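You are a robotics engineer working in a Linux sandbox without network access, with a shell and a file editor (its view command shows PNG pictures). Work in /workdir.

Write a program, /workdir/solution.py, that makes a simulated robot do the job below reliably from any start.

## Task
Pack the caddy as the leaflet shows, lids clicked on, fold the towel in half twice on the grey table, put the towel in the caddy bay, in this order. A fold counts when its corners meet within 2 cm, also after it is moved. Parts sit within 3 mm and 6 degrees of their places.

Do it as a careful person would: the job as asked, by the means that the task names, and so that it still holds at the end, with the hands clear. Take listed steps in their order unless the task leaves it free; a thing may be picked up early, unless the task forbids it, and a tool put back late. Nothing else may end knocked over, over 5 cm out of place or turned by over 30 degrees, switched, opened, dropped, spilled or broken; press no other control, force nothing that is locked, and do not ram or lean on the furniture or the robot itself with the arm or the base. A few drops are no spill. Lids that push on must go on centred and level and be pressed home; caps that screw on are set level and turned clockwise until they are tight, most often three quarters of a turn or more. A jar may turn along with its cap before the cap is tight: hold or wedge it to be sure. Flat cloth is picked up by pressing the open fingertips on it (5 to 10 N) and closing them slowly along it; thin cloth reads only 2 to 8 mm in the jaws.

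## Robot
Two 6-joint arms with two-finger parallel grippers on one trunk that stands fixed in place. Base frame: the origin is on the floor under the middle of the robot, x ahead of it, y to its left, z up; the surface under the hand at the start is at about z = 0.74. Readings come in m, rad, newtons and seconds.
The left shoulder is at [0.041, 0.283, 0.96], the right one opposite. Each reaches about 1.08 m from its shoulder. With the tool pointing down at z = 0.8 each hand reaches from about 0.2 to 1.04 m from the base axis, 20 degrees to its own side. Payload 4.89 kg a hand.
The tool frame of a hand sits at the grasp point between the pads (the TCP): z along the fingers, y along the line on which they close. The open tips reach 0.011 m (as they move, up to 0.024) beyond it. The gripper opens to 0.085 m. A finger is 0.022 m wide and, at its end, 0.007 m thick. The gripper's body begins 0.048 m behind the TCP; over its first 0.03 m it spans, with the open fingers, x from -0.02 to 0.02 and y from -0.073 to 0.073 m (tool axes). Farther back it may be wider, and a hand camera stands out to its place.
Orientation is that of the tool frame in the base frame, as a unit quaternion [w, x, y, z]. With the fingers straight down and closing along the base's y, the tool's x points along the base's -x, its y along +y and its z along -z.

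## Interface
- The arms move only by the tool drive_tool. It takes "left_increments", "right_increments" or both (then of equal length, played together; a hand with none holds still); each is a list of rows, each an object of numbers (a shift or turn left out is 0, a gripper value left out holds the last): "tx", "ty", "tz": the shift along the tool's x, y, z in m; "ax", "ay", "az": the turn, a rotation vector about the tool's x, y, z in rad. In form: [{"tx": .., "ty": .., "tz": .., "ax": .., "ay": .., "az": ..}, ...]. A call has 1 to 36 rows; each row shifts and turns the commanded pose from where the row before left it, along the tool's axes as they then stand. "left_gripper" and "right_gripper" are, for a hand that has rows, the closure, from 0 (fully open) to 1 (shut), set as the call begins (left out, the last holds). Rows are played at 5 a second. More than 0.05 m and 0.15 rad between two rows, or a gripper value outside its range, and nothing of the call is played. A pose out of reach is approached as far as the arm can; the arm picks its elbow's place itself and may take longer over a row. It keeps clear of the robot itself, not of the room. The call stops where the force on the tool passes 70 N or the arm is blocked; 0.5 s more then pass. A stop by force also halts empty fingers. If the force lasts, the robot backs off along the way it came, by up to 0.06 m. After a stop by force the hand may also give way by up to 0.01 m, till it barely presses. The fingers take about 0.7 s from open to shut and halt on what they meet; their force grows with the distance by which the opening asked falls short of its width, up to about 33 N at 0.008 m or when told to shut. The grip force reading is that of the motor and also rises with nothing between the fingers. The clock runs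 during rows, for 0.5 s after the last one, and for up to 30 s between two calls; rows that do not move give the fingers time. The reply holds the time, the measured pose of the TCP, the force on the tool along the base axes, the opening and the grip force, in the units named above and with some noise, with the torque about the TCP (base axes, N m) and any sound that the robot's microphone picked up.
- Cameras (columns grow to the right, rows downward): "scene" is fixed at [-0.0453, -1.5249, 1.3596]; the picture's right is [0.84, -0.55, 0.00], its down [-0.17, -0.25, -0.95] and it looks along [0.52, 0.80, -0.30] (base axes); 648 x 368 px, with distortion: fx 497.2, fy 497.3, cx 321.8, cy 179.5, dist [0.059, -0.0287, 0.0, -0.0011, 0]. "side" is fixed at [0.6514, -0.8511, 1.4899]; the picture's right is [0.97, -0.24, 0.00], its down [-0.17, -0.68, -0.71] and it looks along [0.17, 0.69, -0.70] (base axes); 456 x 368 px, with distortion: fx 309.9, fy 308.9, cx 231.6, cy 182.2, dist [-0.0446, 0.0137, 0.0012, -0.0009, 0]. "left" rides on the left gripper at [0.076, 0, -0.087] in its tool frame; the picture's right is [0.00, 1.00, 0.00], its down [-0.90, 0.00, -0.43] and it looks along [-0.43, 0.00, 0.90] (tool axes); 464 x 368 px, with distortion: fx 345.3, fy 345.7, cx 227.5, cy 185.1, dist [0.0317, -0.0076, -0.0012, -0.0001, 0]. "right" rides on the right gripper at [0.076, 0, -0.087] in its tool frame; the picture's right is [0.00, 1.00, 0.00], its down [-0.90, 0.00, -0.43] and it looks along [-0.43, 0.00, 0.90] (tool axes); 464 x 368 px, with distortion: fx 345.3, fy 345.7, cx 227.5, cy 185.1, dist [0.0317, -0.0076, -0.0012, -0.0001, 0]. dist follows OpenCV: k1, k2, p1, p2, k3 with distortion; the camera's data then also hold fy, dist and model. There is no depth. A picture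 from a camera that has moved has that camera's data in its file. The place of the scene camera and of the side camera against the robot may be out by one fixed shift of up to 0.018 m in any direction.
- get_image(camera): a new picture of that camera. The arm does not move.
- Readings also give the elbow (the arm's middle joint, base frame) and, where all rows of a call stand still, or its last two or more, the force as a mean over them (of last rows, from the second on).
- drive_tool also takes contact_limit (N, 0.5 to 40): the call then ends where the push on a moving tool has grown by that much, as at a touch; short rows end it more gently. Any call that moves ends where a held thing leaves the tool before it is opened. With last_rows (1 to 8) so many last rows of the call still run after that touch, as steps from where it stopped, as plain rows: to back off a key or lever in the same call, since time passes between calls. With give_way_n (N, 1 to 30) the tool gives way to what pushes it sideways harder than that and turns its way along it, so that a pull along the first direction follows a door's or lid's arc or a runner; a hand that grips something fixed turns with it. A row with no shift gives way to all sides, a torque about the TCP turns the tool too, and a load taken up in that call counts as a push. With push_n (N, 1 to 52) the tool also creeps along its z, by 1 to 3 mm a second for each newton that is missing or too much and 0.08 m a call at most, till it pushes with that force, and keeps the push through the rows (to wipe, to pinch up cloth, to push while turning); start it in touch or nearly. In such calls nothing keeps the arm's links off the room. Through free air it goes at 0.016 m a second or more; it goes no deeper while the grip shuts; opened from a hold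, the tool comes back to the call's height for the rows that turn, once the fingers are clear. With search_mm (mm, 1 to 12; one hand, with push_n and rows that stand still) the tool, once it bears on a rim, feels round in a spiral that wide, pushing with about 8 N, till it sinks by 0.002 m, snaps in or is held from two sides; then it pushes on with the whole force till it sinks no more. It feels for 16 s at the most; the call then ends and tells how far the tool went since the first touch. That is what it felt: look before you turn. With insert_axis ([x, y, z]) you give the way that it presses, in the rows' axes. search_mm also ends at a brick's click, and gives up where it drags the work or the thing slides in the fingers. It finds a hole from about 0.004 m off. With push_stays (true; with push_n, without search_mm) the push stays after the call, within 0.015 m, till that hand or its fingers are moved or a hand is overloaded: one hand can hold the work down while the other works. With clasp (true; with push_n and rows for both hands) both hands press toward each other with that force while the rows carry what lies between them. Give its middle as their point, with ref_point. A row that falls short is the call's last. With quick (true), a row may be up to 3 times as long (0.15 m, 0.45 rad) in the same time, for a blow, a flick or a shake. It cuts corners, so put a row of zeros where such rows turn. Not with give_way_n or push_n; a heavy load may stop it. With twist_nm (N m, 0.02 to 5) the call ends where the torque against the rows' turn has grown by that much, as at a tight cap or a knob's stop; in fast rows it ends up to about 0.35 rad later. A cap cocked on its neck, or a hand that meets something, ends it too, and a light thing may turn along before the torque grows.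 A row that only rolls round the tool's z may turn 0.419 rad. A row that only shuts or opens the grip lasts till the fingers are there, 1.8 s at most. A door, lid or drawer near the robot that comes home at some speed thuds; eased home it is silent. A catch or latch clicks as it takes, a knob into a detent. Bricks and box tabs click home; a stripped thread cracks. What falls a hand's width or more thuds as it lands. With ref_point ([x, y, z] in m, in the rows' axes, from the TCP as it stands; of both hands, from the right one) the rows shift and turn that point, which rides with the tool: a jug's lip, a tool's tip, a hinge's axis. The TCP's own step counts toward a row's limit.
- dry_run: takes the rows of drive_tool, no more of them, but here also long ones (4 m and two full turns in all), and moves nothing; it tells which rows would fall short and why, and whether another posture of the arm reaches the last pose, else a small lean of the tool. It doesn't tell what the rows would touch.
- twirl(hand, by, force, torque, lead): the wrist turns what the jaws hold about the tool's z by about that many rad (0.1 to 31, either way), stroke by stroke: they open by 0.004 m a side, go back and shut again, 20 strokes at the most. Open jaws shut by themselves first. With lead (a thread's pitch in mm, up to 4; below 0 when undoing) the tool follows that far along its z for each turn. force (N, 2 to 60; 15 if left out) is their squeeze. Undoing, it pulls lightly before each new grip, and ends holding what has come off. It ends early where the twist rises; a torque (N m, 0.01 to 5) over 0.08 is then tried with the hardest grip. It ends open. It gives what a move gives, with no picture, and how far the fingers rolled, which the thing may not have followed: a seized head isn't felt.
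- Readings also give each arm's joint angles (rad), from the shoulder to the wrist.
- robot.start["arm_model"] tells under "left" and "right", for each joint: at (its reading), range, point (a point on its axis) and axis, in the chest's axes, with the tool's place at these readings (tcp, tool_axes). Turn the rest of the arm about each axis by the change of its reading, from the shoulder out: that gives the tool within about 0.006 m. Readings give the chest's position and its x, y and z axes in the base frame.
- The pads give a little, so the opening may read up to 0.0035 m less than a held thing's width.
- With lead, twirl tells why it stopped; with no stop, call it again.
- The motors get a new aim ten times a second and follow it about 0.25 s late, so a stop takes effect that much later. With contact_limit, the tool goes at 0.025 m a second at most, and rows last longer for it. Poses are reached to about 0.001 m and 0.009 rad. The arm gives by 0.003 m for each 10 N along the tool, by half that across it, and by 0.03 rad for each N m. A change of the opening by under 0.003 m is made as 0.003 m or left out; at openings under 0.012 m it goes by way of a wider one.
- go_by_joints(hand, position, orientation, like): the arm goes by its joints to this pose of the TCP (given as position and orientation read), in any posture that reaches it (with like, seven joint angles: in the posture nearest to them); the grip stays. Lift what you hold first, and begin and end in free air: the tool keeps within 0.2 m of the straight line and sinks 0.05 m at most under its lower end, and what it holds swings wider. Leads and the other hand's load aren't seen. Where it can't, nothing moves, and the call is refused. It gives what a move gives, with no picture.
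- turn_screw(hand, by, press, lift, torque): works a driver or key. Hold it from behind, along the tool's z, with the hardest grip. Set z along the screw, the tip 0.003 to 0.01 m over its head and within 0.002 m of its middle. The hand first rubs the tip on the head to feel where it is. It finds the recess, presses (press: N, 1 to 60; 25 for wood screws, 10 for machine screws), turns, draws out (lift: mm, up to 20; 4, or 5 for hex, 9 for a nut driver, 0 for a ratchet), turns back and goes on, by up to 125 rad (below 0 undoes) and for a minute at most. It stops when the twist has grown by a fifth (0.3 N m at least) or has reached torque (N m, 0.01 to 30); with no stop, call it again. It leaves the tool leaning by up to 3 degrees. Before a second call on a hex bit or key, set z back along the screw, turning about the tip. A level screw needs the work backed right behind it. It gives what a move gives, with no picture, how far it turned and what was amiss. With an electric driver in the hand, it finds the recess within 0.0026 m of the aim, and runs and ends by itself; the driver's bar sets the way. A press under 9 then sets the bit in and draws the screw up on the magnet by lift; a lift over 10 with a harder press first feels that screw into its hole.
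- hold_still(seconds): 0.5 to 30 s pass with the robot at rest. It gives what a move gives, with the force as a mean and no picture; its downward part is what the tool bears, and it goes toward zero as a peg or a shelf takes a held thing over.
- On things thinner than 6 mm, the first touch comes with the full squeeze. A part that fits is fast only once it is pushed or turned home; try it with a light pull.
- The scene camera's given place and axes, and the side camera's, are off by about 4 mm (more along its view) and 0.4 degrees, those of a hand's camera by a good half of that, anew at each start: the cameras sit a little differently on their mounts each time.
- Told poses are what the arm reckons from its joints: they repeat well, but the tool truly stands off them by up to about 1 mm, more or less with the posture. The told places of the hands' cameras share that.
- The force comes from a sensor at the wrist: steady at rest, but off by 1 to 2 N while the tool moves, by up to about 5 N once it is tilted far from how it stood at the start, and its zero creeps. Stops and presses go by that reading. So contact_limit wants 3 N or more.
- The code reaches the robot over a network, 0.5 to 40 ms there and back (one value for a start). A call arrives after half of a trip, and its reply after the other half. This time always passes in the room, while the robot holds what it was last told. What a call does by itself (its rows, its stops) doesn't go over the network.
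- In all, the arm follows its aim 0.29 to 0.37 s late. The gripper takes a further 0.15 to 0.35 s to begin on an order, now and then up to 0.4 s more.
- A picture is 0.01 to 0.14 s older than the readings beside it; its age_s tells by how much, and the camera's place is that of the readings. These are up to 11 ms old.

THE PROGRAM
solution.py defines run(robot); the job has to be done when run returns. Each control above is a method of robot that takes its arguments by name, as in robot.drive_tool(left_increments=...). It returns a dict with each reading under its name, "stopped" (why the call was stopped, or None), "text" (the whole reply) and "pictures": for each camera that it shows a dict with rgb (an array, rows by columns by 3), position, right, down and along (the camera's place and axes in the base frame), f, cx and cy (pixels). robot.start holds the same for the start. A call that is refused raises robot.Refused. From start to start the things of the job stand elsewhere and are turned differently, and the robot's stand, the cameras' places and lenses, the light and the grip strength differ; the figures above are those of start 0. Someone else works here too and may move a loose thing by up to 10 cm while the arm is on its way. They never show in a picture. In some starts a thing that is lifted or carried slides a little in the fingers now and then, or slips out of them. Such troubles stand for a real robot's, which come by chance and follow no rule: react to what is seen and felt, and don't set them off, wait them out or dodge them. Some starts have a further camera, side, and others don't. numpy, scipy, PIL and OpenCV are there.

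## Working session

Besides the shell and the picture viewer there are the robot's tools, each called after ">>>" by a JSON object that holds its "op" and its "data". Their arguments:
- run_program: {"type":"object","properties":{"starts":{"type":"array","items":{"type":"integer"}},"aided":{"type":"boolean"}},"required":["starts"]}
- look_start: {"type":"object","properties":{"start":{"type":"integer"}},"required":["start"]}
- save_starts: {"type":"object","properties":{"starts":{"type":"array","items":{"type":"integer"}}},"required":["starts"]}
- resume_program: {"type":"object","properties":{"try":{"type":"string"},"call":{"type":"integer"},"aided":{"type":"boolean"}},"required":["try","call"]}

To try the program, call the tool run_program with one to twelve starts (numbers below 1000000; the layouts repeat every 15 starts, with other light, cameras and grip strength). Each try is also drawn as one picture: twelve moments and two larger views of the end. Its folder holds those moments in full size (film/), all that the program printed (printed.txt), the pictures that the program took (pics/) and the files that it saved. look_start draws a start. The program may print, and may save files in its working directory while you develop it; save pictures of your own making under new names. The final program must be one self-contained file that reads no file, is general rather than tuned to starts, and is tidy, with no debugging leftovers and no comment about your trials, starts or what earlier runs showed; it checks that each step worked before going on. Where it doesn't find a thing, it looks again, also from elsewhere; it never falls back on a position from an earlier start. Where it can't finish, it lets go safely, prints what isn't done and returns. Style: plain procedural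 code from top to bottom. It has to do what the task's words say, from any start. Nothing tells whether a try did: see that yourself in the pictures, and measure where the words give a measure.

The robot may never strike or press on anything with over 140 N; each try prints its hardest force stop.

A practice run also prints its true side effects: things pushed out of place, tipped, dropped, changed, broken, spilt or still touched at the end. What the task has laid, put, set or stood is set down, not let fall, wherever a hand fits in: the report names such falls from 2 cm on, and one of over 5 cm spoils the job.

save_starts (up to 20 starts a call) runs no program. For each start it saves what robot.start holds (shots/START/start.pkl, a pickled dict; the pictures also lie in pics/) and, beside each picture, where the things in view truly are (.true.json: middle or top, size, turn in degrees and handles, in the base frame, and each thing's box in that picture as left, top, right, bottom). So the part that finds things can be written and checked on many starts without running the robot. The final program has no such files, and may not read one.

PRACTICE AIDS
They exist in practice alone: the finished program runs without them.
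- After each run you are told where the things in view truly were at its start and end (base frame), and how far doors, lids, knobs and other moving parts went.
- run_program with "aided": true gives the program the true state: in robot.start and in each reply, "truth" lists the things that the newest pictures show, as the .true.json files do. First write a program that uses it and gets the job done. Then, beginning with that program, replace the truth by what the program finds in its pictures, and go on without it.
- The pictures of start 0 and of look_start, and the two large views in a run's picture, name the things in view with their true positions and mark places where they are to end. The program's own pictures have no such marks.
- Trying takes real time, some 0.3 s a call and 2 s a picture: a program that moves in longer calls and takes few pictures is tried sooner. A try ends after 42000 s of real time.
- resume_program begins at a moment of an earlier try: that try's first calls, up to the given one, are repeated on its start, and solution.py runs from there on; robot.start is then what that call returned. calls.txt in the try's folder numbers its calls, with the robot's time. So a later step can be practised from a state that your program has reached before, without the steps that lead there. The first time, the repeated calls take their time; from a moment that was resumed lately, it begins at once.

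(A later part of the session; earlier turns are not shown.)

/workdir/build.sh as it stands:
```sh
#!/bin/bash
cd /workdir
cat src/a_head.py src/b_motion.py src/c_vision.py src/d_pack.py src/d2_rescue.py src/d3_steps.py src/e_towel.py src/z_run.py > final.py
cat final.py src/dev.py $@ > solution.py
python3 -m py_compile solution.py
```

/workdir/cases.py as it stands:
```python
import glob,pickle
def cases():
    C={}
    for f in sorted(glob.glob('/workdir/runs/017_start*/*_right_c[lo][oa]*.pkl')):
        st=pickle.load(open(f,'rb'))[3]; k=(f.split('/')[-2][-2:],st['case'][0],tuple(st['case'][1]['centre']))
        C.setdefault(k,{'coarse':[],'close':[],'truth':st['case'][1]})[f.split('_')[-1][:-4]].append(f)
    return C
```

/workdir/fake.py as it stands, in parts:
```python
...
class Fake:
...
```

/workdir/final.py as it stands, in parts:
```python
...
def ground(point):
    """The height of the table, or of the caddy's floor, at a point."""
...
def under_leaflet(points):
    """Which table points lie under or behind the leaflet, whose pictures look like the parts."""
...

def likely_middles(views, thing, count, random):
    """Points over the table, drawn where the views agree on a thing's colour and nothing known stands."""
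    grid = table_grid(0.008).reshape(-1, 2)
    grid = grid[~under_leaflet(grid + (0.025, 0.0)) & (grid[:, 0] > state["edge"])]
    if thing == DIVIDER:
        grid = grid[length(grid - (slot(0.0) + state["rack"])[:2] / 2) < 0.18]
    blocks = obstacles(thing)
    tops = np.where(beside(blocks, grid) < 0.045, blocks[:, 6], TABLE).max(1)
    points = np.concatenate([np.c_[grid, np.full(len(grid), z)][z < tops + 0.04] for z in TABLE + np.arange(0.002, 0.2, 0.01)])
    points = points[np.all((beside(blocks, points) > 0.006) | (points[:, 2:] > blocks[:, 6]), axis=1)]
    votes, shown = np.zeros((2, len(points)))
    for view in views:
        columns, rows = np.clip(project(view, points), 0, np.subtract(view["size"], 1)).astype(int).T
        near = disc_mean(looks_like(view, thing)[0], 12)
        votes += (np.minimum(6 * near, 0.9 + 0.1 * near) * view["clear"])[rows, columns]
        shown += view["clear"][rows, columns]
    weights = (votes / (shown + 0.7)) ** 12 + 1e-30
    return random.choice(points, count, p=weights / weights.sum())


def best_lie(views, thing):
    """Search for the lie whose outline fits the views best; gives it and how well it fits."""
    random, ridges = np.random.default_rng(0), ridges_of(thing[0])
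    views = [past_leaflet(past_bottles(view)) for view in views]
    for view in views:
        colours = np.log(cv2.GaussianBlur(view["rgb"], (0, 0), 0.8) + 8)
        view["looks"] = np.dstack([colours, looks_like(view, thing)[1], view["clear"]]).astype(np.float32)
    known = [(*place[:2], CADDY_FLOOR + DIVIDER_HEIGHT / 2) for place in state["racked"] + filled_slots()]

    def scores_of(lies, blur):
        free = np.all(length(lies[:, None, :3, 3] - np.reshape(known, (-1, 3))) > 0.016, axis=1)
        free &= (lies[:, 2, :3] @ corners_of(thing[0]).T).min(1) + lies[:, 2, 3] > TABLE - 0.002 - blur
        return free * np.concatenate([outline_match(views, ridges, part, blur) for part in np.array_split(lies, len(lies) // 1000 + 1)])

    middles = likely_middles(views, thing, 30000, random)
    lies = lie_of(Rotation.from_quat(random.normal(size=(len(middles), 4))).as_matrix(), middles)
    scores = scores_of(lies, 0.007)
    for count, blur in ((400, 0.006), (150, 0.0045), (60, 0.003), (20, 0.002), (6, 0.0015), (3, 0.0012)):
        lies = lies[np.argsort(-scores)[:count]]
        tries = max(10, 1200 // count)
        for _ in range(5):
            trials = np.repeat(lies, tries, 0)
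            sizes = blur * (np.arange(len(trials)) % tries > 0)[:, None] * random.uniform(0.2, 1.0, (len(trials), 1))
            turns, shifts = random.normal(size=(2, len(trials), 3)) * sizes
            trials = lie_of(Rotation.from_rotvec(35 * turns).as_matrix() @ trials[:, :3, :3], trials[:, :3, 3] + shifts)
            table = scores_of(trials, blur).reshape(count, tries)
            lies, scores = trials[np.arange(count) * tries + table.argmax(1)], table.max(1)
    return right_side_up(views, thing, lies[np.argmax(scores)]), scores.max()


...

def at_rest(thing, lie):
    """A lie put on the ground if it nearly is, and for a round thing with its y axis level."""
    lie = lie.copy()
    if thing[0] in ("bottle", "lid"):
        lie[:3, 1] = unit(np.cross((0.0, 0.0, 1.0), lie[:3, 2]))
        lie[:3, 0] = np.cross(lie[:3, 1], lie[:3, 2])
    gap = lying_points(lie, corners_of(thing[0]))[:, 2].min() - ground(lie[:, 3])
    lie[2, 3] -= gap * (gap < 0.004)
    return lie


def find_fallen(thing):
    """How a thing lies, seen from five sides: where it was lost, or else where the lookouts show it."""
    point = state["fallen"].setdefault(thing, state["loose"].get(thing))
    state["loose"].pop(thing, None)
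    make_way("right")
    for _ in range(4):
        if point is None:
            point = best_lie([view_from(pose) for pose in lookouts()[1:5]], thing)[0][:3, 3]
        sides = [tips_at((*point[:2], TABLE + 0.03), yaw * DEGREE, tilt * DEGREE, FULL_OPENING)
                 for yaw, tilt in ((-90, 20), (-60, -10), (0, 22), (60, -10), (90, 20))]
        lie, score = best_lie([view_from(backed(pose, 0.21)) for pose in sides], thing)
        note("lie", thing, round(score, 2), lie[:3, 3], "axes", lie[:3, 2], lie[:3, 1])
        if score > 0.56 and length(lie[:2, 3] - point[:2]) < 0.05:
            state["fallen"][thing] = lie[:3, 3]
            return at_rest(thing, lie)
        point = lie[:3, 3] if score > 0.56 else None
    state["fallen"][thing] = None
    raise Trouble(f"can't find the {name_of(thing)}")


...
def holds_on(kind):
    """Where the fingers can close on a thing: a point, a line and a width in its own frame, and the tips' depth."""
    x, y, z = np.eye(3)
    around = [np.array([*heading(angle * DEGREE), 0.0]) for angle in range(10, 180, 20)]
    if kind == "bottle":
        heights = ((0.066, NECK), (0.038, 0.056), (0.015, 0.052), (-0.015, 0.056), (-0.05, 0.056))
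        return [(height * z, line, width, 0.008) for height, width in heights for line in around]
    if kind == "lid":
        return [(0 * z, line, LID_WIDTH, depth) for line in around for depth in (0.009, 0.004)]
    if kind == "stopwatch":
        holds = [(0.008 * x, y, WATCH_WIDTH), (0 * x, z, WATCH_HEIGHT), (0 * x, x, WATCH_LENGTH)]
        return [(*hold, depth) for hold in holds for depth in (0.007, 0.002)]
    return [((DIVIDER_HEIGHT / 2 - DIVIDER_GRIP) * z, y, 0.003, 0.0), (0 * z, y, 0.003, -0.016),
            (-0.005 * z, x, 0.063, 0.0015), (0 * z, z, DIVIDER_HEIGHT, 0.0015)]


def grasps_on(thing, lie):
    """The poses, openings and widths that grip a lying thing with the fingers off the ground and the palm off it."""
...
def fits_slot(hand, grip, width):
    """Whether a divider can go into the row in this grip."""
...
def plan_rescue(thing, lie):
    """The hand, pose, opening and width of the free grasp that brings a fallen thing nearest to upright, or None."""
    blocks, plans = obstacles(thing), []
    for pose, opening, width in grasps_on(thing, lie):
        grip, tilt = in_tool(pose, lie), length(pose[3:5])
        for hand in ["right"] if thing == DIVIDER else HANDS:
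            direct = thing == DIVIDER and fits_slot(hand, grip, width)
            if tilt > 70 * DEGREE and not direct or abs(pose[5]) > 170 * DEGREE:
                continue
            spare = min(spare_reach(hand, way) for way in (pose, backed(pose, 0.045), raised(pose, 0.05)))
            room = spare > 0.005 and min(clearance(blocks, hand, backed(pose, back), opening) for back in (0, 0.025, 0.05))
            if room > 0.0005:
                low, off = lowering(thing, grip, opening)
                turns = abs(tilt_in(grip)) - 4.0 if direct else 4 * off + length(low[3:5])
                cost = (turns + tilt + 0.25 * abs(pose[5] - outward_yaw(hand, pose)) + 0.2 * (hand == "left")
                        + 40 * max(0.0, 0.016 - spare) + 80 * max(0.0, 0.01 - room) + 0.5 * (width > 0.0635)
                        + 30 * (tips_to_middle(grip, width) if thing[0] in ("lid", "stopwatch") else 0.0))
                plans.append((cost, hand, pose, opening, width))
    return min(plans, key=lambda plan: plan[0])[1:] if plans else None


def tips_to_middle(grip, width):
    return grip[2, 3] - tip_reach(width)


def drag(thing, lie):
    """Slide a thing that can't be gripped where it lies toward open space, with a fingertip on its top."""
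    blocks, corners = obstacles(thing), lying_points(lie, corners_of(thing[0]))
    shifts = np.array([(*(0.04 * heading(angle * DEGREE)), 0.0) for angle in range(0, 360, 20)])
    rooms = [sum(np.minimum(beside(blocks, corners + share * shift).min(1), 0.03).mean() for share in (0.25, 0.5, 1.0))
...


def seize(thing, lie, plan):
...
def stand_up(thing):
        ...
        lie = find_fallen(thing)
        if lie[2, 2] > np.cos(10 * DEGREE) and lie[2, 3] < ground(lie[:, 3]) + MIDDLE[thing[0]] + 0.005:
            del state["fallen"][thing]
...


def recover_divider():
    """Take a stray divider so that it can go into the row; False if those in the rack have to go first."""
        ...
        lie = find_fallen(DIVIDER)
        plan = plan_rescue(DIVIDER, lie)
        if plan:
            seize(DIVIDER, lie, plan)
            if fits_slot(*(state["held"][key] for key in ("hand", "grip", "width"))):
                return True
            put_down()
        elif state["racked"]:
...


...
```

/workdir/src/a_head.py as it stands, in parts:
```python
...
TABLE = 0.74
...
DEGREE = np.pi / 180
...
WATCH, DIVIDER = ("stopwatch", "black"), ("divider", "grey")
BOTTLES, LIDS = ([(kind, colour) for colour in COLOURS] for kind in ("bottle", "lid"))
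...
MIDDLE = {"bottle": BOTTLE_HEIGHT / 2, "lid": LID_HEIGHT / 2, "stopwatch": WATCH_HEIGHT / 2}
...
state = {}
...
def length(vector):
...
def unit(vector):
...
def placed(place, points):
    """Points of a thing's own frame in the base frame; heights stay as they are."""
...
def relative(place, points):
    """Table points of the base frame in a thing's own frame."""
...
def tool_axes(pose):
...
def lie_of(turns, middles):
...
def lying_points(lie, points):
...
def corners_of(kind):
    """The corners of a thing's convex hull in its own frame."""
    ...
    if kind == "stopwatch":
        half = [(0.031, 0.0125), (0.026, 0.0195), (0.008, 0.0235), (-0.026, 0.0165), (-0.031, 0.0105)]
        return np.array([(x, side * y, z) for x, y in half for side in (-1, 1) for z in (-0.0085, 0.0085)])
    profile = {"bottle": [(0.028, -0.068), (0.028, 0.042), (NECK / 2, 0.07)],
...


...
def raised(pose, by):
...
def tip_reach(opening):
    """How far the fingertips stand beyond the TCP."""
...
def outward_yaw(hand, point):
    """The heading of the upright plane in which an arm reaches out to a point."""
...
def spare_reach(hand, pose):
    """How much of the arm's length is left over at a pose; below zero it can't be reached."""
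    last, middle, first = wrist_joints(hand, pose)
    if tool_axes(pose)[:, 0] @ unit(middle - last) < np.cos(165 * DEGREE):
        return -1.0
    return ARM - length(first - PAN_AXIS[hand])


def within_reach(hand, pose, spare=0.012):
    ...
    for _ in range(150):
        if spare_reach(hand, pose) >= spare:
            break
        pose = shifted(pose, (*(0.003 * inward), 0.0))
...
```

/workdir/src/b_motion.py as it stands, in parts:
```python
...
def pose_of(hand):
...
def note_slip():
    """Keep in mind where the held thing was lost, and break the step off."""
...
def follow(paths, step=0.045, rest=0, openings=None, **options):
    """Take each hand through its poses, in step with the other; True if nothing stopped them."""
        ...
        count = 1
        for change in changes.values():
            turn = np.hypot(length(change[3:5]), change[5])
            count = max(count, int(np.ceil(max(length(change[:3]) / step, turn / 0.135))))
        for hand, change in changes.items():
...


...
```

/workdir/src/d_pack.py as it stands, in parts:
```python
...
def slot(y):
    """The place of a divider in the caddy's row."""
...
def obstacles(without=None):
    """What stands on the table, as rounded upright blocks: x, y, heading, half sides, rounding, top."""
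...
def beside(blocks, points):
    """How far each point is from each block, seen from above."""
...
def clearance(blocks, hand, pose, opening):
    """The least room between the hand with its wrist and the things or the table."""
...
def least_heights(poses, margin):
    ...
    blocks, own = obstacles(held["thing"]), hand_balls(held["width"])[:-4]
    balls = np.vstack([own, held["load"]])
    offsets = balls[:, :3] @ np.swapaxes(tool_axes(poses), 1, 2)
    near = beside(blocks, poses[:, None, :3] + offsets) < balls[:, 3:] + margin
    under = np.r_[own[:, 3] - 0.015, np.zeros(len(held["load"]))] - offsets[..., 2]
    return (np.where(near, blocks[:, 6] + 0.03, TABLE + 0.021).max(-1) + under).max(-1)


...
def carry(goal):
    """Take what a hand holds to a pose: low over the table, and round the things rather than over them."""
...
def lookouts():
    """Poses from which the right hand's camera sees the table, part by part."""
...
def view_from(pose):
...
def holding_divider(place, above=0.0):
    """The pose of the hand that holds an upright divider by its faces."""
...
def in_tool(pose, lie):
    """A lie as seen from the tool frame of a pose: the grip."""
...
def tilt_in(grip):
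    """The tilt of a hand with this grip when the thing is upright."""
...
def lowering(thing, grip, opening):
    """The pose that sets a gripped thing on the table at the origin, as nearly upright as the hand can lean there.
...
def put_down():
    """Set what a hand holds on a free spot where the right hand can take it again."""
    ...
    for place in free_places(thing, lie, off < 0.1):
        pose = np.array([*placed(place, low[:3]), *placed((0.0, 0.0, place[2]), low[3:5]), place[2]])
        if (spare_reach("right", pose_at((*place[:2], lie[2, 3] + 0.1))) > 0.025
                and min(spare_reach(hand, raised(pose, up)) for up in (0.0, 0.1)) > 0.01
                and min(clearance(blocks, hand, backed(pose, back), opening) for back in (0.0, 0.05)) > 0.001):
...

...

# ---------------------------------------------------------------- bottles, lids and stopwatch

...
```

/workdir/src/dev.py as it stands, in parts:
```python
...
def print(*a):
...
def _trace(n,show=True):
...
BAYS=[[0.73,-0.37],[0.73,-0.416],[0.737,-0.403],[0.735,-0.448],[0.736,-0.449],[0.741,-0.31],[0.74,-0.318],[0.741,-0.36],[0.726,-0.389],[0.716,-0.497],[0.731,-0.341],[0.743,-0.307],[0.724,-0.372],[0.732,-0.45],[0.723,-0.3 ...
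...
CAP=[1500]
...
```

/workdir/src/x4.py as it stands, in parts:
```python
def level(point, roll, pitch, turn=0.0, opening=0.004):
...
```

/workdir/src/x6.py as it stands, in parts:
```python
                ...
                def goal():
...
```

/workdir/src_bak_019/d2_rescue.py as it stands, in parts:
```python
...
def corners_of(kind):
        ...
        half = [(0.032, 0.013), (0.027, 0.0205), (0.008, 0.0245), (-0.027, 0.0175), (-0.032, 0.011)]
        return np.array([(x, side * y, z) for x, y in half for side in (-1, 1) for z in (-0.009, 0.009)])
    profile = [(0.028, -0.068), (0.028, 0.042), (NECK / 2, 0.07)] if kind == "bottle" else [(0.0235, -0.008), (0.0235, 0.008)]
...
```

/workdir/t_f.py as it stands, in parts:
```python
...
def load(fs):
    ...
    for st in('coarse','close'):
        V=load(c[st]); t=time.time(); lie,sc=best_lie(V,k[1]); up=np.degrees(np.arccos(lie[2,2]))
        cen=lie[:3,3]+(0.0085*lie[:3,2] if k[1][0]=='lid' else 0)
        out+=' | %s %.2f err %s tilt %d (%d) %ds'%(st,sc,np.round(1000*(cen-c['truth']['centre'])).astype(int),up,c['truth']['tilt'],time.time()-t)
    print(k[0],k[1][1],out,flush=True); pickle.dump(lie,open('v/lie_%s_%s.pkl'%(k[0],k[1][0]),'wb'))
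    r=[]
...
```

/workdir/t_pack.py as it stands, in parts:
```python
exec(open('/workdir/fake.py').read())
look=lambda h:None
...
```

```bash
cd /workdir && python3 - <<'E'
s=open('src/d_pack.py').read()
s=s.replace('''    balls = np.vstack([own, held["load"]])
''','''    blocks, balls = blocks[beside(blocks, poses).min(0) < 0.25], np.vstack([own, held["load"]])
''').replace("TABLE + 0.021).max(-1) + under)","0.0).max(-1, initial=TABLE + 0.021) + under)")
open('src/d_pack.py','w').write(s)
E
./build.sh; cat > t_r.py <<'E'
exec(open('/workdir/fake.py').read())
from cases import cases
import os
_c=carry
def show(p): return '[%s lean %d,%d yaw %d]'%(np.round(p[:3],3),*np.round(np.degrees(p[3:])))
for k,c in cases().items():
    if k[1][0] not in sys.argv[1].split(',') or len(sys.argv)>2 and k[0] not in sys.argv[2].split(','): continue
    thing=k[1]; lie=pickle.load(open('v/lie_%s_%s.pkl'%(k[0],thing[0]),'rb'))
    if length(lie[:3,3]-c['truth']['centre'])>0.02: continue
    st=pickle.load(open(c['close'][-1],'rb'))[3]; robot=Fake(); state.clear(); state.update(st); state.update(robot=robot,reply=robot.start,fallen={thing:lie[:3,3]},held=None)
    state.setdefault('racked',[]); state['loose'].pop(thing,None)
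    if thing!=DIVIDER: state['racked']=[]
    if thing[0] in('lid','stopwatch'): state['loose']={a:b for a,b in state['loose'].items() if a[0]!='bottle'}; state['stowed']=set(BOTTLES); state['filled']=[-.068,0,.068]
    out='%s %s tilt %d at %s'%(k[0],thing[0],np.degrees(np.arccos(lie[2,2])),np.round(lie[:3,3],3))
    for n in range(3):
        lie=at_rest(thing,lie); t=time.time(); plan=plan_rescue(thing,lie); dt=time.time()-t
        if not plan: out+='\n    NO PLAN %.0fs'%dt; break
        hand,g,o,w=plan; grip=in_tool(g,lie); low,off=lowering(thing,grip,o)
        out+='\n    %s %s w %.3f %.0fs'%(hand,show(g),w,dt)
        grips=lambda h,w:True
        try:
            seize(thing,lie,plan)
            if thing==DIVIDER and fits_slot(hand,grip,w):
                out+=' DIRECT tilt %d'%np.degrees(tilt_in(grip)); carry(holding_divider(slot(.068),.088)); break
            _rel=release; P=[]
            def release(): P.append(raised(pose_of(hand),.015)); _rel()
            put_down(); release=_rel
        except Trouble as e: out+=' TROUBLE '+str(e); break
        out+=' -> %s off %d'%(show(P[0]),np.degrees(off))
        if thing!=DIVIDER: break
        lie=lie_of(tool_axes(P[0]),P[0][:3])@grip; up=lie[:3,1]*np.sign(lie[2,1]); lie[:3,:3]=Rotation.align_vectors([0,0,1],up)[0].as_matrix()@lie[:3,:3]; lie[2,3]=TABLE+.0015
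    print(out,flush=True)
E
(python3 t_r.py divider,stopwatch > v/o1.txt 2>&1 & python3 t_r.py lid,bottle > v/o2.txt 2>&1; wait); cat v/o1.txt v/o2.txt | cut -c1-230
```

```text
60 divider tilt 47 at [ 0.846 -0.44   0.816]
    right [[ 0.818 -0.438  0.842] lean 48,-3 yaw -9] w 0.003 0s DIRECT tilt 0
  out of reach right [ 0.573 -0.628  0.779 -0.005 -0.007  2.265] -1.0 move
  out of reach right [ 0.546 -0.617  0.779 -0.005 -0.007  2.274] -1.0 move
  out of reach right [ 0.518 -0.607  0.779 -0.005 -0.007  2.284] -1.0 move
  out of reach right [ 0.491 -0.596  0.779 -0.005 -0.006  2.293] -1.0 move
  out of reach right [ 0.464 -0.585  0.779 -0.004 -0.006  2.303] -1.0 move
  out of reach right [ 0.437 -0.575  0.779 -0.004 -0.006  2.312] -1.0 move
  out of reach right [ 0.41  -0.564  0.779 -0.004 -0.006  2.321] -1.0 move
  out of reach right [ 0.383 -0.553  0.779 -0.004 -0.006  2.331] -1.0 move
  out of reach right [ 0.356 -0.543  0.779 -0.004 -0.006  2.34 ] -1.0 move
  out of reach right [ 0.328 -0.532  0.779 -0.004 -0.006  2.35 ] -1.0 move
  out of reach right [ 0.301 -0.522  0.779 -0.004 -0.006  2.359] -1.0 move
  out of reach right [ 0.274 -0.511  0.779 -0.004 -0.006  2.369] -1.0 move
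  out of reach right [ 0.293 -0.522  0.779 -0.004 -0.005  2.42 ] -1.0 move
  out of reach right [ 0.313 -0.532  0.779 -0.003 -0.005  2.471] -1.0 move
  out of reach right [ 0.358 -0.556  0.779 -0.003 -0.004  2.548] -1.0 move
  out of reach right [ 0.383 -0.57   0.779 -0.003 -0.004  2.573] -1.0 move
  out of reach right [ 0.409 -0.583  0.779 -0.002 -0.004  2.597] -1.0 move
  out of reach right [ 0.435 -0.597  0.779 -0.002 -0.003  2.622] -1.0 move
  out of reach right [ 0.46  -0.61   0.779 -0.002 -0.003  2.647] -1.0 move
  out of reach right [ 0.601 -0.7    0.96   0.125 -0.022  2.585] -1.0 move
  out of reach right [ 0.599 -0.699  0.96   0.167 -0.029  2.458] -1.0 move
  out of reach right [ 0.597 -0.699  0.96   0.209 -0.037  2.33 ] -1.0 move
  out of reach right [ 0.594 -0.698  0.96   0.251 -0.044  2.203] -1.0 move
61 divider tilt 91 at [ 0.951 -0.505  0.744]
    right [[ 0.946 -0.504  0.759] lean -1,-2 yaw 2] w 0.063 0s -> [[ 0.608 -0.701  0.758] lean 0,0 yaw 170] off 0
    right [[ 0.566 -0.693  0.742] lean 89,-16 yaw -100] w 0.003 0s DIRECT tilt 0
61 stopwatch tilt 88 at [ 0.674 -0.571  0.771]
    right [[ 0.673 -0.581  0.773] lean 5,68 yaw -86] w 0.064 0s -> [[ 0.719 -0.445  0.759] lean 6,-19 yaw -73] off 0
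62 stopwatch tilt 169 at [ 0.693 -0.652  0.75 ]
    right [[ 0.69  -0.656  0.767] lean 33,26 yaw 23] w 0.049 0s -> [[ 0.734 -0.431  0.771] lean -17,-68 yaw 76] off 70
64 divider tilt 55 at [ 0.863 -0.447  0.819]
    right [[ 0.834 -0.447  0.844] lean 46,-1 yaw 0] w 0.003 0s DIRECT tilt -10
64 stopwatch tilt 86 at [ 0.75  -0.684  0.762]
    right [[ 0.748 -0.694  0.766] lean 15,65 yaw -93] w 0.064 0s -> [[ 0.739 -0.488  0.759] lean 4,-20 yaw -79] off 0
65 divider tilt 157 at [ 0.888 -0.236  0.781]
    NO PLAN 0s
65 stopwatch tilt 18 at [ 0.729 -0.485  0.762]
    right [[ 0.736 -0.49   0.784] lean -8,-2 yaw -53] w 0.049 0s -> [[ 0.751 -0.353  0.766] lean -15,13 yaw -40] off 0
66 divider tilt 47 at [ 0.861 -0.378  0.817]
    right [[ 0.836 -0.376  0.846] lean 37,-2 yaw -3] w 0.003 0s DIRECT tilt -9
67 divider tilt 44 at [ 0.862 -0.358  0.819]
    right [[ 0.835 -0.353  0.846] lean 44,-9 yaw -2] w 0.003 0s DIRECT tilt 0
67 stopwatch tilt 156 at [ 0.723 -0.54   0.764]
    right [[ 0.723 -0.531  0.774] lean 2,-36 yaw -89] w 0.064 0s -> [[ 0.733 -0.388  0.769] lean -12,-69 yaw 80] off 50
68 divider tilt 20 at [ 0.928 -0.372  0.796]
    right [[ 0.914 -0.373  0.832] lean 21,1 yaw 0] w 0.003 0s DIRECT tilt 0
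68 stopwatch tilt 92 at [ 0.667 -0.549  0.772]
    right [[ 0.67  -0.546  0.779] lean -18,-17 yaw -107] w 0.064 0s -> [[ 0.797 -0.634  0.755] lean 22,67 yaw -108] off 0
69 divider tilt 132 at [ 0.849 -0.564  0.819]
    right [[ 0.847 -0.564  0.859] lean 3,1 yaw 2] w 0.003 0s -> [[ 0.724 -0.495  0.782] lean -7,58 yaw 7] off 32
    right [[ 0.724 -0.464  0.762] lean 0,0 yaw -33] w 0.063 0s -> [[ 0.609 -0.77   0.758] lean 0,0 yaw 0] off 0
    right [[ 0.565 -0.77   0.742] lean 90,0 yaw -90] w 0.003 0s DIRECT tilt 0
69 stopwatch tilt 4 at [ 0.721 -0.68   0.763]
    right [[ 0.73  -0.681  0.782] lean -4,2 yaw -2] w 0.049 0s -> [[ 0.728 -0.54   0.768] lean 0,0 yaw 8] off 0
70 divider tilt 46 at [ 0.863 -0.342  0.82 ]
    right [[ 0.876 -0.344  0.853] lean -7,3 yaw 1] w 0.003 0s DIRECT tilt 40
70 stopwatch tilt 24 at [ 0.718 -0.52   0.765]
    right [[ 0.721 -0.524  0.772] lean -15,20 yaw -59] w 0.064 0s -> [[ 0.73  -0.344  0.759] lean 0,0 yaw -44] off 0
71 stopwatch tilt 16 at [ 0.779 -0.499  0.759]
    right [[ 0.789 -0.499  0.774] lean -7,3 yaw 11] w 0.049 0s -> [[ 0.744 -0.309  0.767] lean 9,4 yaw 26] off 0
60 lid tilt 136 at [ 0.852 -0.344  0.767]
    NO PLAN 1s
60 bottle tilt 89 at [ 0.77  -0.429  0.77 ]
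    right [[ 0.761 -0.359  0.786] lean 3,-20 yaw -83] w 0.041 1s -> [[ 0.721 -0.392  0.879] lean -6,70 yaw -85] off 0
61 lid tilt 139 at [ 0.869 -0.338  0.769]
    NO PLAN 1s
61 bottle tilt 109 at [ 0.71  -0.31   0.786]
    right [[ 0.728 -0.324  0.789] lean -23,51 yaw -19] w 0.052 1s -> [[ 0.718 -0.407  0.827] lean 69,-13 yaw -11] off 0
63 bottle tilt 82 at [ 0.893 -0.33   0.824]
    right [[ 0.853 -0.356  0.834] lean 49,40 yaw 17] w 0.056 1s -> [[ 0.842 -0.185  0.857] lean -8,-18 yaw 67] off 0
64 bottle tilt 89 at [ 0.969 -0.172  0.765]
    right [[ 0.969 -0.157  0.78 ] lean 19,-5 yaw 73] w 0.052 1s -> [[ 0.724 -0.44   0.832] lean 68,-16 yaw -13] off 20
65 lid tilt 139 at [ 0.749 -0.22   0.768]
    right [[ 0.753 -0.227  0.775] lean -18,31 yaw -15] w 0.047 1s -> [[ 0.73  -0.304  0.773] lean 50,-1 yaw -2] off 70
66 lid tilt 132 at [ 0.852 -0.431  0.767]
    NO PLAN 1s
66 bottle tilt 90 at [ 0.968 -0.432  0.766]
    right [[ 0.956 -0.416  0.779] lean 2,-28 yaw -40] w 0.052 1s -> [[ 0.745 -0.33   0.827] lean -32,62 yaw -63] off 0
67 lid tilt 138 at [ 0.732 -0.444  0.767]
    right [[ 0.736 -0.441  0.777] lean -20,-13 yaw 0] w 0.047 1s -> [[ 0.731 -0.364  0.773] lean 50,6 yaw 7] off 70
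67 bottle tilt 90 at [ 0.856 -0.071  0.765]
    right [[ 0.856 -0.054  0.781] lean 0,-10 yaw 91] w 0.052 1s -> [[ 0.731 -0.352  0.831] lean 70,-7 yaw -6] off 10
68 lid tilt 135 at [ 0.759 -0.298  0.767]
    right [[ 0.759 -0.308  0.78 ] lean 0,35 yaw -39] w 0.047 1s -> [[ 0.717 -0.382  0.776] lean 49,-7 yaw -8] off 70
68 bottle tilt 88 at [ 0.963 -0.163  0.768]
    right [[ 0.969 -0.148  0.781] lean 17,-11 yaw 53] w 0.052 1s -> [[ 0.713 -0.383  0.832] lean 69,-10 yaw -9] off 20
69 lid tilt 136 at [ 0.849 -0.446  0.767]
    NO PLAN 1s
69 bottle tilt 114 at [ 0.759 -0.404  0.79 ]
    right [[ 0.749 -0.424  0.795] lean 20,40 yaw 64] w 0.052 1s -> [[ 0.726 -0.491  0.827] lean -38,-58 yaw 57] off 0
Traceback (most recent call last):
  File "/workdir/t_r.py", line 27, in <module>
    put_down(); release=_rel
    ~~~~~~~~^^
  File "<string>", line 1238, in put_down
  File "<string>", line 897, in carry
  File "<string>", line 285, in move
  File "<string>", line 276, in move_hands
  File "<string>", line 271, in follow
  File "<string>", line 247, in drive
  File "<string>", line 26, in drive_tool
AssertionError: (array([0.009, 0.   , 0.007]), array([-0.055,  0.047,  0.133]))
```

```bash
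cd /workdir && cat > sub.py <<'E'
def sub(f,a,b,n=1):
    s=open(f).read(); assert s.count(a)>=1,(f,a)
    if n==1: assert s.count(a)==1,(f,a,s.count(a))
    open(f,'w').write(s.replace(a,b))
def between(f,a,b,new):
    s=open(f).read(); i=s.index(a); j=s.index(b,i+1) if b else len(s); open(f,'w').write(s[:i]+new+s[j:])
A,B,C,P,R,S,T,Z=['src/%s.py'%n for n in('a_head','b_motion','c_vision','d_pack','d2_rescue','d3_steps','e_towel','z_run')]
E
python3 - <<'E'
from sub import *
sub(A,'''    if tool_axes(pose)[:, 0] @ unit(middle - last) < np.cos(165 * DEGREE):
        return -1.0
''','''    twist = max(np.arccos(np.clip(tool_axes(pose)[:, 0] @ unit(middle - last), -1, 1)), abs(pose[5] - outward_yaw(hand, last)))
    if twist > 165 * DEGREE:
        return -1.0
''')
sub(A,"        if spare_reach(hand, pose) >= spare:\n","        if not -1.0 < spare_reach(hand, pose) < spare:\n")
sub(B,'''        for change in changes.values():
            turn = np.hypot(length(change[3:5]), change[5])
''','''        for goal, change in zip(goals, changes.values()):
            lean = max(length(goal[3:5]), length((goal - change)[3:5]))
            turn = np.hypot(length(change[3:5]), change[5]) * (1 + 0.12 * lean)
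''')
sub(R,"(0 * z, y, 0.003, -0.016),\n","(0 * z, y, 0.003, -0.016), (0 * z, y, 0.003, -0.026),\n")
sub(R,'''                turns = abs(tilt_in(grip)) - 4.0 if direct else 4 * off + length(low[3:5])
''','''                topples = max(0.0, off - (3 if thing[0] == "bottle" else 45) * DEGREE)
                turns = abs(tilt_in(grip)) - 4.0 if direct else off + 4 * topples + length(low[3:5])
''')
sub(R,'''                        + 30 * (tips_to_middle(grip, width) if thing[0] in ("lid", "stopwatch") else 0.0))
''','''                        + 30 * (thing[0] != "bottle") * (grip[2, 3] - tip_reach(width)))
''')
between(R,'def tips_to_middle','def drag','')
sub(P,'''        pose = np.array([*placed(place, low[:3]), *placed((0.0, 0.0, place[2]), low[3:5]), place[2]])
''','''        pose = np.array([*placed(place, low[:3]), *placed((0.0, 0.0, place[2]), low[3:5]), place[2]])
        pose = raised(pose, ground(place) - TABLE)
''')
E
./build.sh; python3 t_f.py stopwatch | cut -c1-140;  (python3 t_r.py divider,stopwatch > v/o1.txt 2>&1 & python3 t_r.py lid,bottle 65,67,68,69,70,71 > v/o2.txt 2>&1; wait); cat v/o1.txt v/o2.txt | cut -c1-230
```

```text
61 black  | coarse 0.69 err [ 380 -224   11] tilt 105 (90) 7s | close 0.73 err [1 1 3] tilt 85 (90) 8s
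62 black  | coarse 0.70 err [ 289 -100   20] tilt 100 (180) 7s | close 0.59 err [ 0 -2  4] tilt 161 (180) 8s
64 black  | coarse 0.68 err [ 391 -160   10] tilt 109 (90) 7s | close 0.70 err [-1  0  1] tilt 85 (90) 8s
65 black  | coarse 0.58 err [-12 325  40] tilt 84 (13) 7s | close 0.62 err [1 2 4] tilt 34 (13) 8s
67 black  | coarse 0.77 err [ -33 -213    2] tilt 100 (180) 7s | close 0.62 err [-1  1  2] tilt 178 (180) 8s
68 black  | coarse 0.71 err [ 2 -9 26] tilt 88 (90) 7s | close 0.69 err [-1 -1  3] tilt 93 (90) 8s
69 black  | coarse 0.71 err [ 346 -163   20] tilt 109 (0) 8s | close 0.60 err [-1 -1  2] tilt 5 (0) 8s
70 black  | coarse 0.69 err [ 151 -187    9] tilt 95 (0) 7s | close 0.61 err [0 0 5] tilt 20 (0) 9s
71 black  | coarse 0.57 err [137 247  39] tilt 62 (14) 7s | close 0.62 err [0 2 1] tilt 12 (14) 8s
60 divider tilt 47 at [ 0.846 -0.44   0.816]
    right [[ 0.821 -0.439  0.845] lean 38,-2 yaw -8] w 0.003 0s DIRECT tilt -10
61 divider tilt 91 at [ 0.951 -0.505  0.744]
    right [[ 0.946 -0.504  0.759] lean -1,-2 yaw 2] w 0.063 0s -> [[ 0.608 -0.101  0.758] lean 0,0 yaw 170] off 0
    right [[ 0.566 -0.093  0.742] lean 89,-16 yaw 80] w 0.003 0s DIRECT tilt 0
61 stopwatch tilt 85 at [ 0.673 -0.571  0.773]
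    right [[ 0.673 -0.579  0.78 ] lean 0,46 yaw -92] w 0.064 0s -> [[ 0.719 -0.442  0.761] lean 7,-39 yaw -80] off 0
62 stopwatch tilt 161 at [ 0.693 -0.653  0.754]
    right [[ 0.688 -0.642  0.765] lean 24,-46 yaw 115] w 0.064 0s -> [[ 0.718 -0.423  0.779] lean 49,-10 yaw -12] off 60
64 divider tilt 55 at [ 0.863 -0.447  0.819]
    right [[ 0.834 -0.447  0.844] lean 46,-1 yaw 0] w 0.003 0s DIRECT tilt -10
64 stopwatch tilt 85 at [ 0.749 -0.684  0.763]
    right [[ 0.749 -0.682  0.779] lean 0,-5 yaw -10] w 0.020 0s -> [[ 0.739 -0.478  0.777] lean 3,-54 yaw 4] off 36
65 divider tilt 157 at [ 0.888 -0.236  0.781]
    NO PLAN 0s
65 stopwatch tilt 34 at [ 0.73  -0.483  0.765]
    right [[ 0.742 -0.487  0.788] lean -23,-7 yaw -64] w 0.049 0s -> [[ 0.751 -0.368  0.769] lean -18,24 yaw -53] off 0
66 divider tilt 47 at [ 0.861 -0.378  0.817]
    right [[ 0.836 -0.376  0.846] lean 37,-2 yaw -3] w 0.003 0s DIRECT tilt -9
67 divider tilt 44 at [ 0.862 -0.358  0.819]
    right [[ 0.839 -0.353  0.849] lean 34,-9 yaw -2] w 0.003 0s DIRECT tilt -9
67 stopwatch tilt 178 at [ 0.723 -0.538  0.764]
    right [[ 0.724 -0.55   0.774] lean -6,51 yaw 95] w 0.064 0s -> [[ 0.735 -0.369  0.774] lean 26,-65 yaw 112] off 60
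68 divider tilt 20 at [ 0.928 -0.372  0.796]
    right [[ 0.918 -0.373  0.833] lean 11,1 yaw 0] w 0.003 0s DIRECT tilt -10
68 stopwatch tilt 93 at [ 0.666 -0.549  0.774]
    right [[ 0.67  -0.549  0.79 ] lean -15,1 yaw -109] w 0.064 0s -> [[ 0.723 -0.42   0.765] lean -16,-68 yaw 77] off 19
69 divider tilt 132 at [ 0.849 -0.564  0.819]
    right [[ 0.847 -0.564  0.859] lean 3,1 yaw 2] w 0.003 0s -> [[ 0.709 -0.533  0.786] lean 19,55 yaw -19] off 32
    right [[ 0.723 -0.505  0.762] lean 0,0 yaw -59] w 0.063 0s -> [[ 0.609 -0.77   0.758] lean 0,0 yaw 0] off 0
    right [[ 0.565 -0.77   0.742] lean 90,0 yaw -90] w 0.003 0s DIRECT tilt 0
69 stopwatch tilt 5 at [ 0.72  -0.68   0.764]
    right [[ 0.727 -0.68   0.784] lean 5,1 yaw 0] w 0.049 0s -> [[ 0.728 -0.54   0.772] lean 0,0 yaw 10] off 0
70 divider tilt 46 at [ 0.863 -0.342  0.82 ]
    right [[ 0.876 -0.344  0.853] lean -7,3 yaw 1] w 0.003 0s DIRECT tilt 40
70 stopwatch tilt 20 at [ 0.718 -0.518  0.767]
    right [[ 0.721 -0.521  0.777] lean -15,14 yaw -65] w 0.064 0s -> [[ 0.73  -0.344  0.763] lean 0,0 yaw -50] off 0
71 stopwatch tilt 12 at [ 0.779 -0.499  0.759]
    right [[ 0.787 -0.498  0.773] lean -3,3 yaw 16] w 0.049 0s -> [[ 0.744 -0.309  0.771] lean 9,5 yaw 31] off 0
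65 lid tilt 139 at [ 0.749 -0.22   0.768]
    right [[ 0.753 -0.227  0.775] lean -18,31 yaw -15] w 0.047 1s -> [[ 0.73  -0.304  0.777] lean 50,-1 yaw -2] off 70
67 lid tilt 138 at [ 0.732 -0.444  0.767]
    right [[ 0.736 -0.441  0.777] lean -20,-13 yaw 0] w 0.047 1s -> [[ 0.731 -0.364  0.777] lean 50,6 yaw 7] off 70
67 bottle tilt 90 at [ 0.856 -0.071  0.765]
    right [[ 0.856 -0.054  0.781] lean 0,-10 yaw 91] w 0.052 1s -> [[ 0.731 -0.352  0.835] lean 70,-7 yaw -6] off 10
68 lid tilt 135 at [ 0.759 -0.298  0.767]
    right [[ 0.761 -0.309  0.779] lean -8,41 yaw -36] w 0.047 1s -> [[ 0.717 -0.382  0.779] lean 49,-7 yaw -8] off 60
68 bottle tilt 88 at [ 0.963 -0.163  0.768]
    right [[ 0.969 -0.148  0.781] lean 17,-11 yaw 53] w 0.052 1s -> [[ 0.729 -0.381  0.836] lean 9,69 yaw 82] off 20
69 lid tilt 136 at [ 0.849 -0.446  0.767]
    NO PLAN 1s
69 bottle tilt 114 at [ 0.759 -0.404  0.79 ]
    right [[ 0.749 -0.424  0.795] lean 20,40 yaw 64] w 0.052 1s -> [[ 0.726 -0.491  0.831] lean -38,-58 yaw 57] off 0
70 lid tilt 137 at [ 0.792 -0.383  0.767]
    right [[ 0.786 -0.386  0.776] lean 30,11 yaw -6] w 0.047 1s -> [[ 0.734 -0.334  0.769] lean 38,59 yaw -123] off 39
70 bottle tilt 91 at [ 0.723 -0.263  0.772]
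    right [[ 0.705 -0.27   0.784] lean 20,8 yaw 22] w 0.052 1s -> [[ 0.735 -0.355  0.831] lean -30,63 yaw -65] off 0
71 lid tilt 136 at [ 0.88  -0.401  0.769]
    NO PLAN 1s
```

```bash
cd /workdir && python3 - <<'E'
from sub import *
sub(A,"half = [(0.031, 0.0125), (0.026, 0.0195), (0.008, 0.0235), (-0.026, 0.0165), (-0.031, 0.0105)]","half = [(0.0315, 0.013), (0.027, 0.02), (0.008, 0.024), (-0.027, 0.017), (-0.0315, 0.011)]")
sub(A,"for z in (-0.0085, 0.0085)","for z in (-0.009, 0.009)")
between(R,'def at_rest','def find_fallen','''def at_rest(thing, lie):
    """A lie put flat or on the ground if it nearly is, and for a round thing with its y axis level."""
    lie, corners = lie.copy(), corners_of(thing[0])
    thin = np.argmin(corners.max(0))
    if thing[0] != "bottle" and lie[2, 3] < ground(lie[:, 3]) + corners[:, thin].max() + 0.006:
        lie[:3, :3] = Rotation.align_vectors((0.0, 0.0, lie[2, thin]), lie[:3, thin])[0].as_matrix() @ lie[:3, :3]
    elif thing[0] in ("bottle", "lid"):
        lie[:3, 1] = unit(np.cross((0.0, 0.0, 1.0), lie[:3, 2]))
        lie[:3, 0] = np.cross(lie[:3, 1], lie[:3, 2])
    gap = lying_points(lie, corners)[:, 2].min() - ground(lie[:, 3])
    lie[2, 3] -= gap * (gap < 0.006)
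    return lie


''')
sub(R,'''def likely_middles(views, thing, count, random):
    """Points over the table, drawn where the views agree on a thing's colour and nothing known stands."""
''','''def likely_middles(views, thing, around, reach, random):
    """Points around a spot of the table, drawn where the views agree on a thing's colour and nothing known stands."""
''')
sub(R,'''    grid = grid[~under_leaflet(grid + (0.025, 0.0)) & (grid[:, 0] > state["edge"])]
    if thing == DIVIDER:
        grid = grid[length(grid - (slot(0.0) + state["rack"])[:2] / 2) < 0.18]
''','''    grid = grid[(length(grid - around[:2]) < reach) & ~under_leaflet(grid + (0.025, 0.0)) & (grid[:, 0] > state["edge"])]
''')
sub(R,"random.choice(points, count, p","random.choice(points, 30000, p")
sub(R,"def best_lie(views, thing):","def best_lie(views, thing, around, reach):")
sub(R,"likely_middles(views, thing, 30000, random)","likely_middles(views, thing, around, reach, random)")
sub(R,'''            point = best_lie([view_from(pose) for pose in lookouts()[1:5]], thing)[0][:3, 3]
''','''            reach = {"divider": 0.2, "stopwatch": 0.35}.get(thing[0], 1.0)
            point = best_lie([view_from(pose) for pose in lookouts()[1:5]], thing, slot(0.0), reach)[0][:3, 3]
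''')
sub(R,"for pose in sides], thing)","for pose in sides], thing, point, 0.12)")
sub(R,"score > 0.56","score > 0.54",2)
sub(R,"lie[2, 2] > np.cos(10 * DEGREE) and lie[2, 3] < ground(lie[:, 3]) + MIDDLE[thing[0]] + 0.005","lie[2, 2] > np.cos(8 * DEGREE) and lie[2, 3] < ground(lie[:, 3]) + MIDDLE[thing[0]] + 0.005")
sub('t_f.py',"best_lie(V,k[1])","best_lie(V,k[1],*((slot(0.0),{'divider': 0.2, 'stopwatch': 0.35}.get(k[1][0], 1.0)) if st=='coarse' else (np.add(c['truth']['centre'],.03),.12)))")
E
./build.sh; cat > t_g.py <<'E'
exec(open('/workdir/fake.py').read())
from cases import cases
for k,c in cases().items():
    if k[1][0]!='divider' or k[0]!='65': continue
    thing=k[1]; lie=pickle.load(open('v/lie_%s_%s.pkl'%(k[0],thing[0]),'rb'))
    st=pickle.load(open(c['close'][-1],'rb'))[3]; robot=Fake(); state.clear(); state.update(st); state.update(robot=robot,reply=robot.start,fallen={thing:lie[:3,3]},held=None)
    lie=at_rest(thing,lie); B=obstacles(thing); print(lie, relative(state['caddy'],lying_points(lie,corners_of('divider'))),lying_points(lie,corners_of('divider'))[:,2])
    for pose,o,w in grasps_on(thing,lie):
        if length(pose[3:5])<.6 and abs(pose[5])<2: print(pose,w,round(spare_reach('right',pose),3),round(clearance(B,'right',pose,o),4),np.argmin([clearance(b[None],'right',pose,o) for b in B]))
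E
python3 t_g.py
```

```text
[[ 0.087  0.918 -0.388  0.888]
 [ 0.996 -0.079  0.038 -0.236]
 [ 0.005 -0.389 -0.921  0.78 ]
 [ 0.     0.     0.     1.   ]] [[0.159 0.042]
 [0.162 0.041]
 [0.165 0.104]
 [0.168 0.104]
 [0.138 0.044]
 [0.14  0.044]
 [0.143 0.107]
 [0.146 0.106]
 [0.131 0.06 ]
 [0.134 0.06 ]
 [0.134 0.092]
 [0.137 0.091]] [0.815 0.814 0.815 0.814 0.764 0.762 0.764 0.763 0.745 0.744 0.745 0.744]
[ 0.904 -0.223  0.815 -0.412 -0.319 -1.586] 0.003 -0.068 -0.0023 6
[ 0.904 -0.223  0.815 -0.412 -0.319  1.556] 0.003 -0.068 -0.0023 6
[ 0.904 -0.23   0.816 -0.409 -0.14  -1.622] 0.003 -0.056 -0.0021 6
[ 0.904 -0.23   0.816 -0.409 -0.14   1.52 ] 0.003 -0.056 -0.0021 6
[ 0.903 -0.237  0.817 -0.398  0.039 -1.657] 0.003 -0.042 -0.0027 6
[ 0.903 -0.237  0.817 -0.398  0.039  1.484] 0.003 -0.042 -0.0027 6
[ 0.902 -0.244  0.816 -0.378  0.217 -1.693] 0.003 -0.028 -0.0036 6
[ 0.902 -0.244  0.816 -0.378  0.217  1.449] 0.003 -0.028 -0.0036 6
[ 0.901 -0.251  0.815 -0.35   0.395 -1.729] 0.003 -0.012 -0.0047 6
[ 0.901 -0.251  0.815 -0.35   0.395  1.413] 0.003 -0.012 -0.0047 6
[ 0.907 -0.22   0.823 -0.412 -0.319 -1.586] 0.003 -0.074 -0.0038 14
[ 0.907 -0.22   0.823 -0.412 -0.319  1.556] 0.003 -0.074 0.0017 6
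[ 0.908 -0.229  0.825 -0.409 -0.14  -1.622] 0.003 -0.061 0.0023 6
[ 0.908 -0.229  0.825 -0.409 -0.14   1.52 ] 0.003 -0.061 0.0023 6
[ 0.907 -0.237  0.826 -0.398  0.039 -1.657] 0.003 -0.048 0.0017 6
[ 0.907 -0.237  0.826 -0.398  0.039  1.484] 0.003 -0.048 0.0017 6
[ 0.906 -0.246  0.825 -0.378  0.217 -1.693] 0.003 -0.032 0.0001 6
[ 0.906 -0.246  0.825 -0.378  0.217  1.449] 0.003 -0.032 0.0001 6
[ 0.904 -0.255  0.823 -0.35   0.395 -1.729] 0.003 -0.017 -0.0014 6
[ 0.904 -0.255  0.823 -0.35   0.395  1.413] 0.003 -0.017 -0.0014 6
[ 0.882 -0.235  0.799  0.471 -0.037 -0.088] 0.063 0.18 -0.0019 6
[ 0.885 -0.235  0.8    0.297 -0.022 -0.088] 0.063 0.146 -0.0035 6
[ 0.888 -0.236  0.801  0.124 -0.006 -0.088] 0.063 0.105 -0.0049 6
[ 0.89  -0.236  0.801 -0.05   0.009 -0.087] 0.063 0.06 -0.005 6
[ 0.893 -0.236  0.8   -0.224  0.024 -0.087] 0.063 0.014 -0.005 6
[ 0.896 -0.236  0.799 -0.398  0.039 -0.086] 0.063 -0.033 -0.005 6
[ 0.898 -0.237  0.798 -0.572  0.054 -0.086] 0.063 -0.079 -0.005 6
```

```bash
cd /workdir && python3 - <<'E'
from sub import *
sub(R,'''def recover_divider():''','''def straightened(lie):
    """A leaning divider's lie once the fingers have swung it toward plumb about its upper edge."""
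    corners, normal = lying_points(lie, corners_of("divider")), lie[:3, 1]
    top = corners[corners[:, 2] > corners[:, 2].max() - 0.01].mean(0)
    turn = Rotation.from_rotvec(np.clip(np.arcsin(normal[2]), -0.4, 0.4) * unit(np.cross((0.0, 0.0, 1.0), normal)))
    return lie_of(turn.as_matrix() @ lie[:3, :3], top + turn.apply(lie[:3, 3] - top))


def recover_divider():''')
sub(R,'''        plan = plan_rescue(DIVIDER, lie)
        if plan:
''','''        plan = plan_rescue(DIVIDER, lie)
        if not plan and abs(lie[2, 1]) < 0.7:
            lie = straightened(lie)
            plan = plan_rescue(DIVIDER, lie)
        if plan:
''')
sub('t_r.py',"dt=time.time()-t\n","dt=time.time()-t\n        if not plan and thing==DIVIDER: lie=straightened(lie); plan=plan_rescue(thing,lie)\n")
E
cat > src/x8.py <<'E'

# ---- deliberate drops, to practise the rescue
_mv=move; SCH={}
def move(hand,*poses,**k):
    held=state['held']; who=_sys._getframe(1).f_code.co_name
    if not SCH:
        n=int(np.argmin(length(np.array(BAYS)-state['bay0']))); r=np.random.default_rng(SEED+n)
        SCH.update(rng=r,divider=int(r.integers(3)),bottle=int(r.integers(4)),lid=int(r.integers(4)),stopwatch=0)
        for kind in list(SCH)[1:]:
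            if kind not in KINDS[n%len(KINDS)]: SCH[kind]=-1
    if held and held['thing'] not in state['fallen'] and (who=='insert_divider' or who=='carry' and _sys._getframe(2).f_code.co_name!='put_down'):
        kind=held['thing'][0]; SCH[kind]-=1
        if SCH[kind]==-1:
            lo,hi={'divider':(0.0,0.75),'bottle':(0.45,1.0),'lid':(0.6,1.0),'stopwatch':(0.6,1.0)}[kind]
            P=np.array([pose_of(hand),*poses]); d=np.r_[0,np.cumsum(length(np.diff(P[:,:3],axis=0)))]
            f=SCH['rng'].uniform(lo,hi)*d[-1]; at=lambda f:np.array([np.interp(f,d,P[:,j]) for j in range(6)])
            _mv(hand,*[p for p,x in zip(P[1:],d[1:]) if x<f],at(f),step=0.025)
            state['held']=None
            follow({hand:[at(f+0.03)]},step=0.02,rest=2,openings={hand:held.get('width',0.003)+0.007})
            print('DROPPED',held['thing'],at(f),round(f/d[-1],2)); state['held']=held; note_slip()
    return _mv(hand,*poses,**k)
_ff=find_fallen
def find_fallen(thing):
    lie=_ff(thing); nm={'divider':'divider','stopwatch':'stopwatch','lid':'bottle lid','bottle':'sports bottle'}[thing[0]]
    T=sorted([t for t in state.get('truth') or [] if nm in t['name'] and 'centre' in t],key=lambda t:length(t['centre']-lie[:3,3]))
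    print('FOUND',thing,lie[:3,3],'tilt',round(np.degrees(np.arccos(np.clip(lie[2,2],-1,1)))),'TRUE',[(t['centre'],t['tilt']) for t in T[:1]]); return lie
_trace('drag',False); _trace('put_down',False)
CAP[0]=900
SEED=100; KINDS=[('divider','lid'),('bottle','stopwatch'),('divider','bottle'),('lid','stopwatch')]
E
./build.sh src/x8.py; python3 t_r.py divider 65; python3 t_towel.py 2>&1 | tail -12; python3 t_pack.py 4
```

```text
65 divider tilt 157 at [ 0.888 -0.236  0.781]
    right [[ 0.902 -0.237  0.817] lean 0,0 yaw 85] w 0.003 0s -> [[ 0.739 -0.338  0.787] lean 2,58 yaw -2] off 32
    right [[ 0.74  -0.309  0.762] lean 0,0 yaw -92] w 0.063 0s -> [[ 0.607 -0.07   0.758] lean 0,0 yaw 0] off 0
    right [[ 0.564 -0.07   0.742] lean 90,0 yaw 90] w 0.003 0s DIRECT tilt 0
Traceback (most recent call last):
  File "/workdir/t_towel.py", line 26, in <module>
    state['pinching']=set(); state['edge']=.595; stage[0]=0; BAYS=[[9,9]]*(s+(s%15+6)%15%6==0 or s)+[state['bay0']] if 0 else [[9,9]]*[1,2,4,5][s%4]+[state['bay0']]; LOG.clear(); do_towel()
                                                                                                                                                                                   ~~~~~~~~^^
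  File "<string>", line 2206, in do_towel
  File "<string>", line 1820, in survey
  File "/workdir/t_towel.py", line 17, in towel_outline
    return poly([None,[A,A+(.02,-.2),A+(.3,-.2),A+(.25,.0)],[(n+.02,y-.137),(n+.414,y-.137),(n+.414,y+.137),(n,y+.137)],[(n+.02,y-.137),(n+.414,y-.137),(n+.414,y+.137),(n+.02,y+.137)],[(n,y-.137),(n+.414,y-.137),(n+.414,y+.137),(n,y+.137)],[(n,y-.137),(n+.21,y-.137),(n+.21,y+.137),(n,y+.137)],
                ~~~~~~~~~~~~~~~~~~~~~~~~~~~~~~~~~~~~~~~~~~~~~~~~~~~~~~~~~~~~~~~~~~~~~~~~~~~~~~~~~~~~~~~~~~~~~~~~~~~~~~~~~~~~~~~~~~~~~~~~~~~~~~~~~~~~~~~~~~~~~~~~~~~~~~~~~~~~~~~~~~~~~~~~~~~~~~~~~~~~~~~~~~~~~~~~~~~~~~~~~~~~~~~~~~~~~~~~~~~~~~~~~~~~~~~~~~~~~~~~~~~~~~~~~~~~~~~~~~~~~~~~~~~~~~~~~~~~~~
IndexError: list index out of range
4 sim 188 cpu 22.8
```

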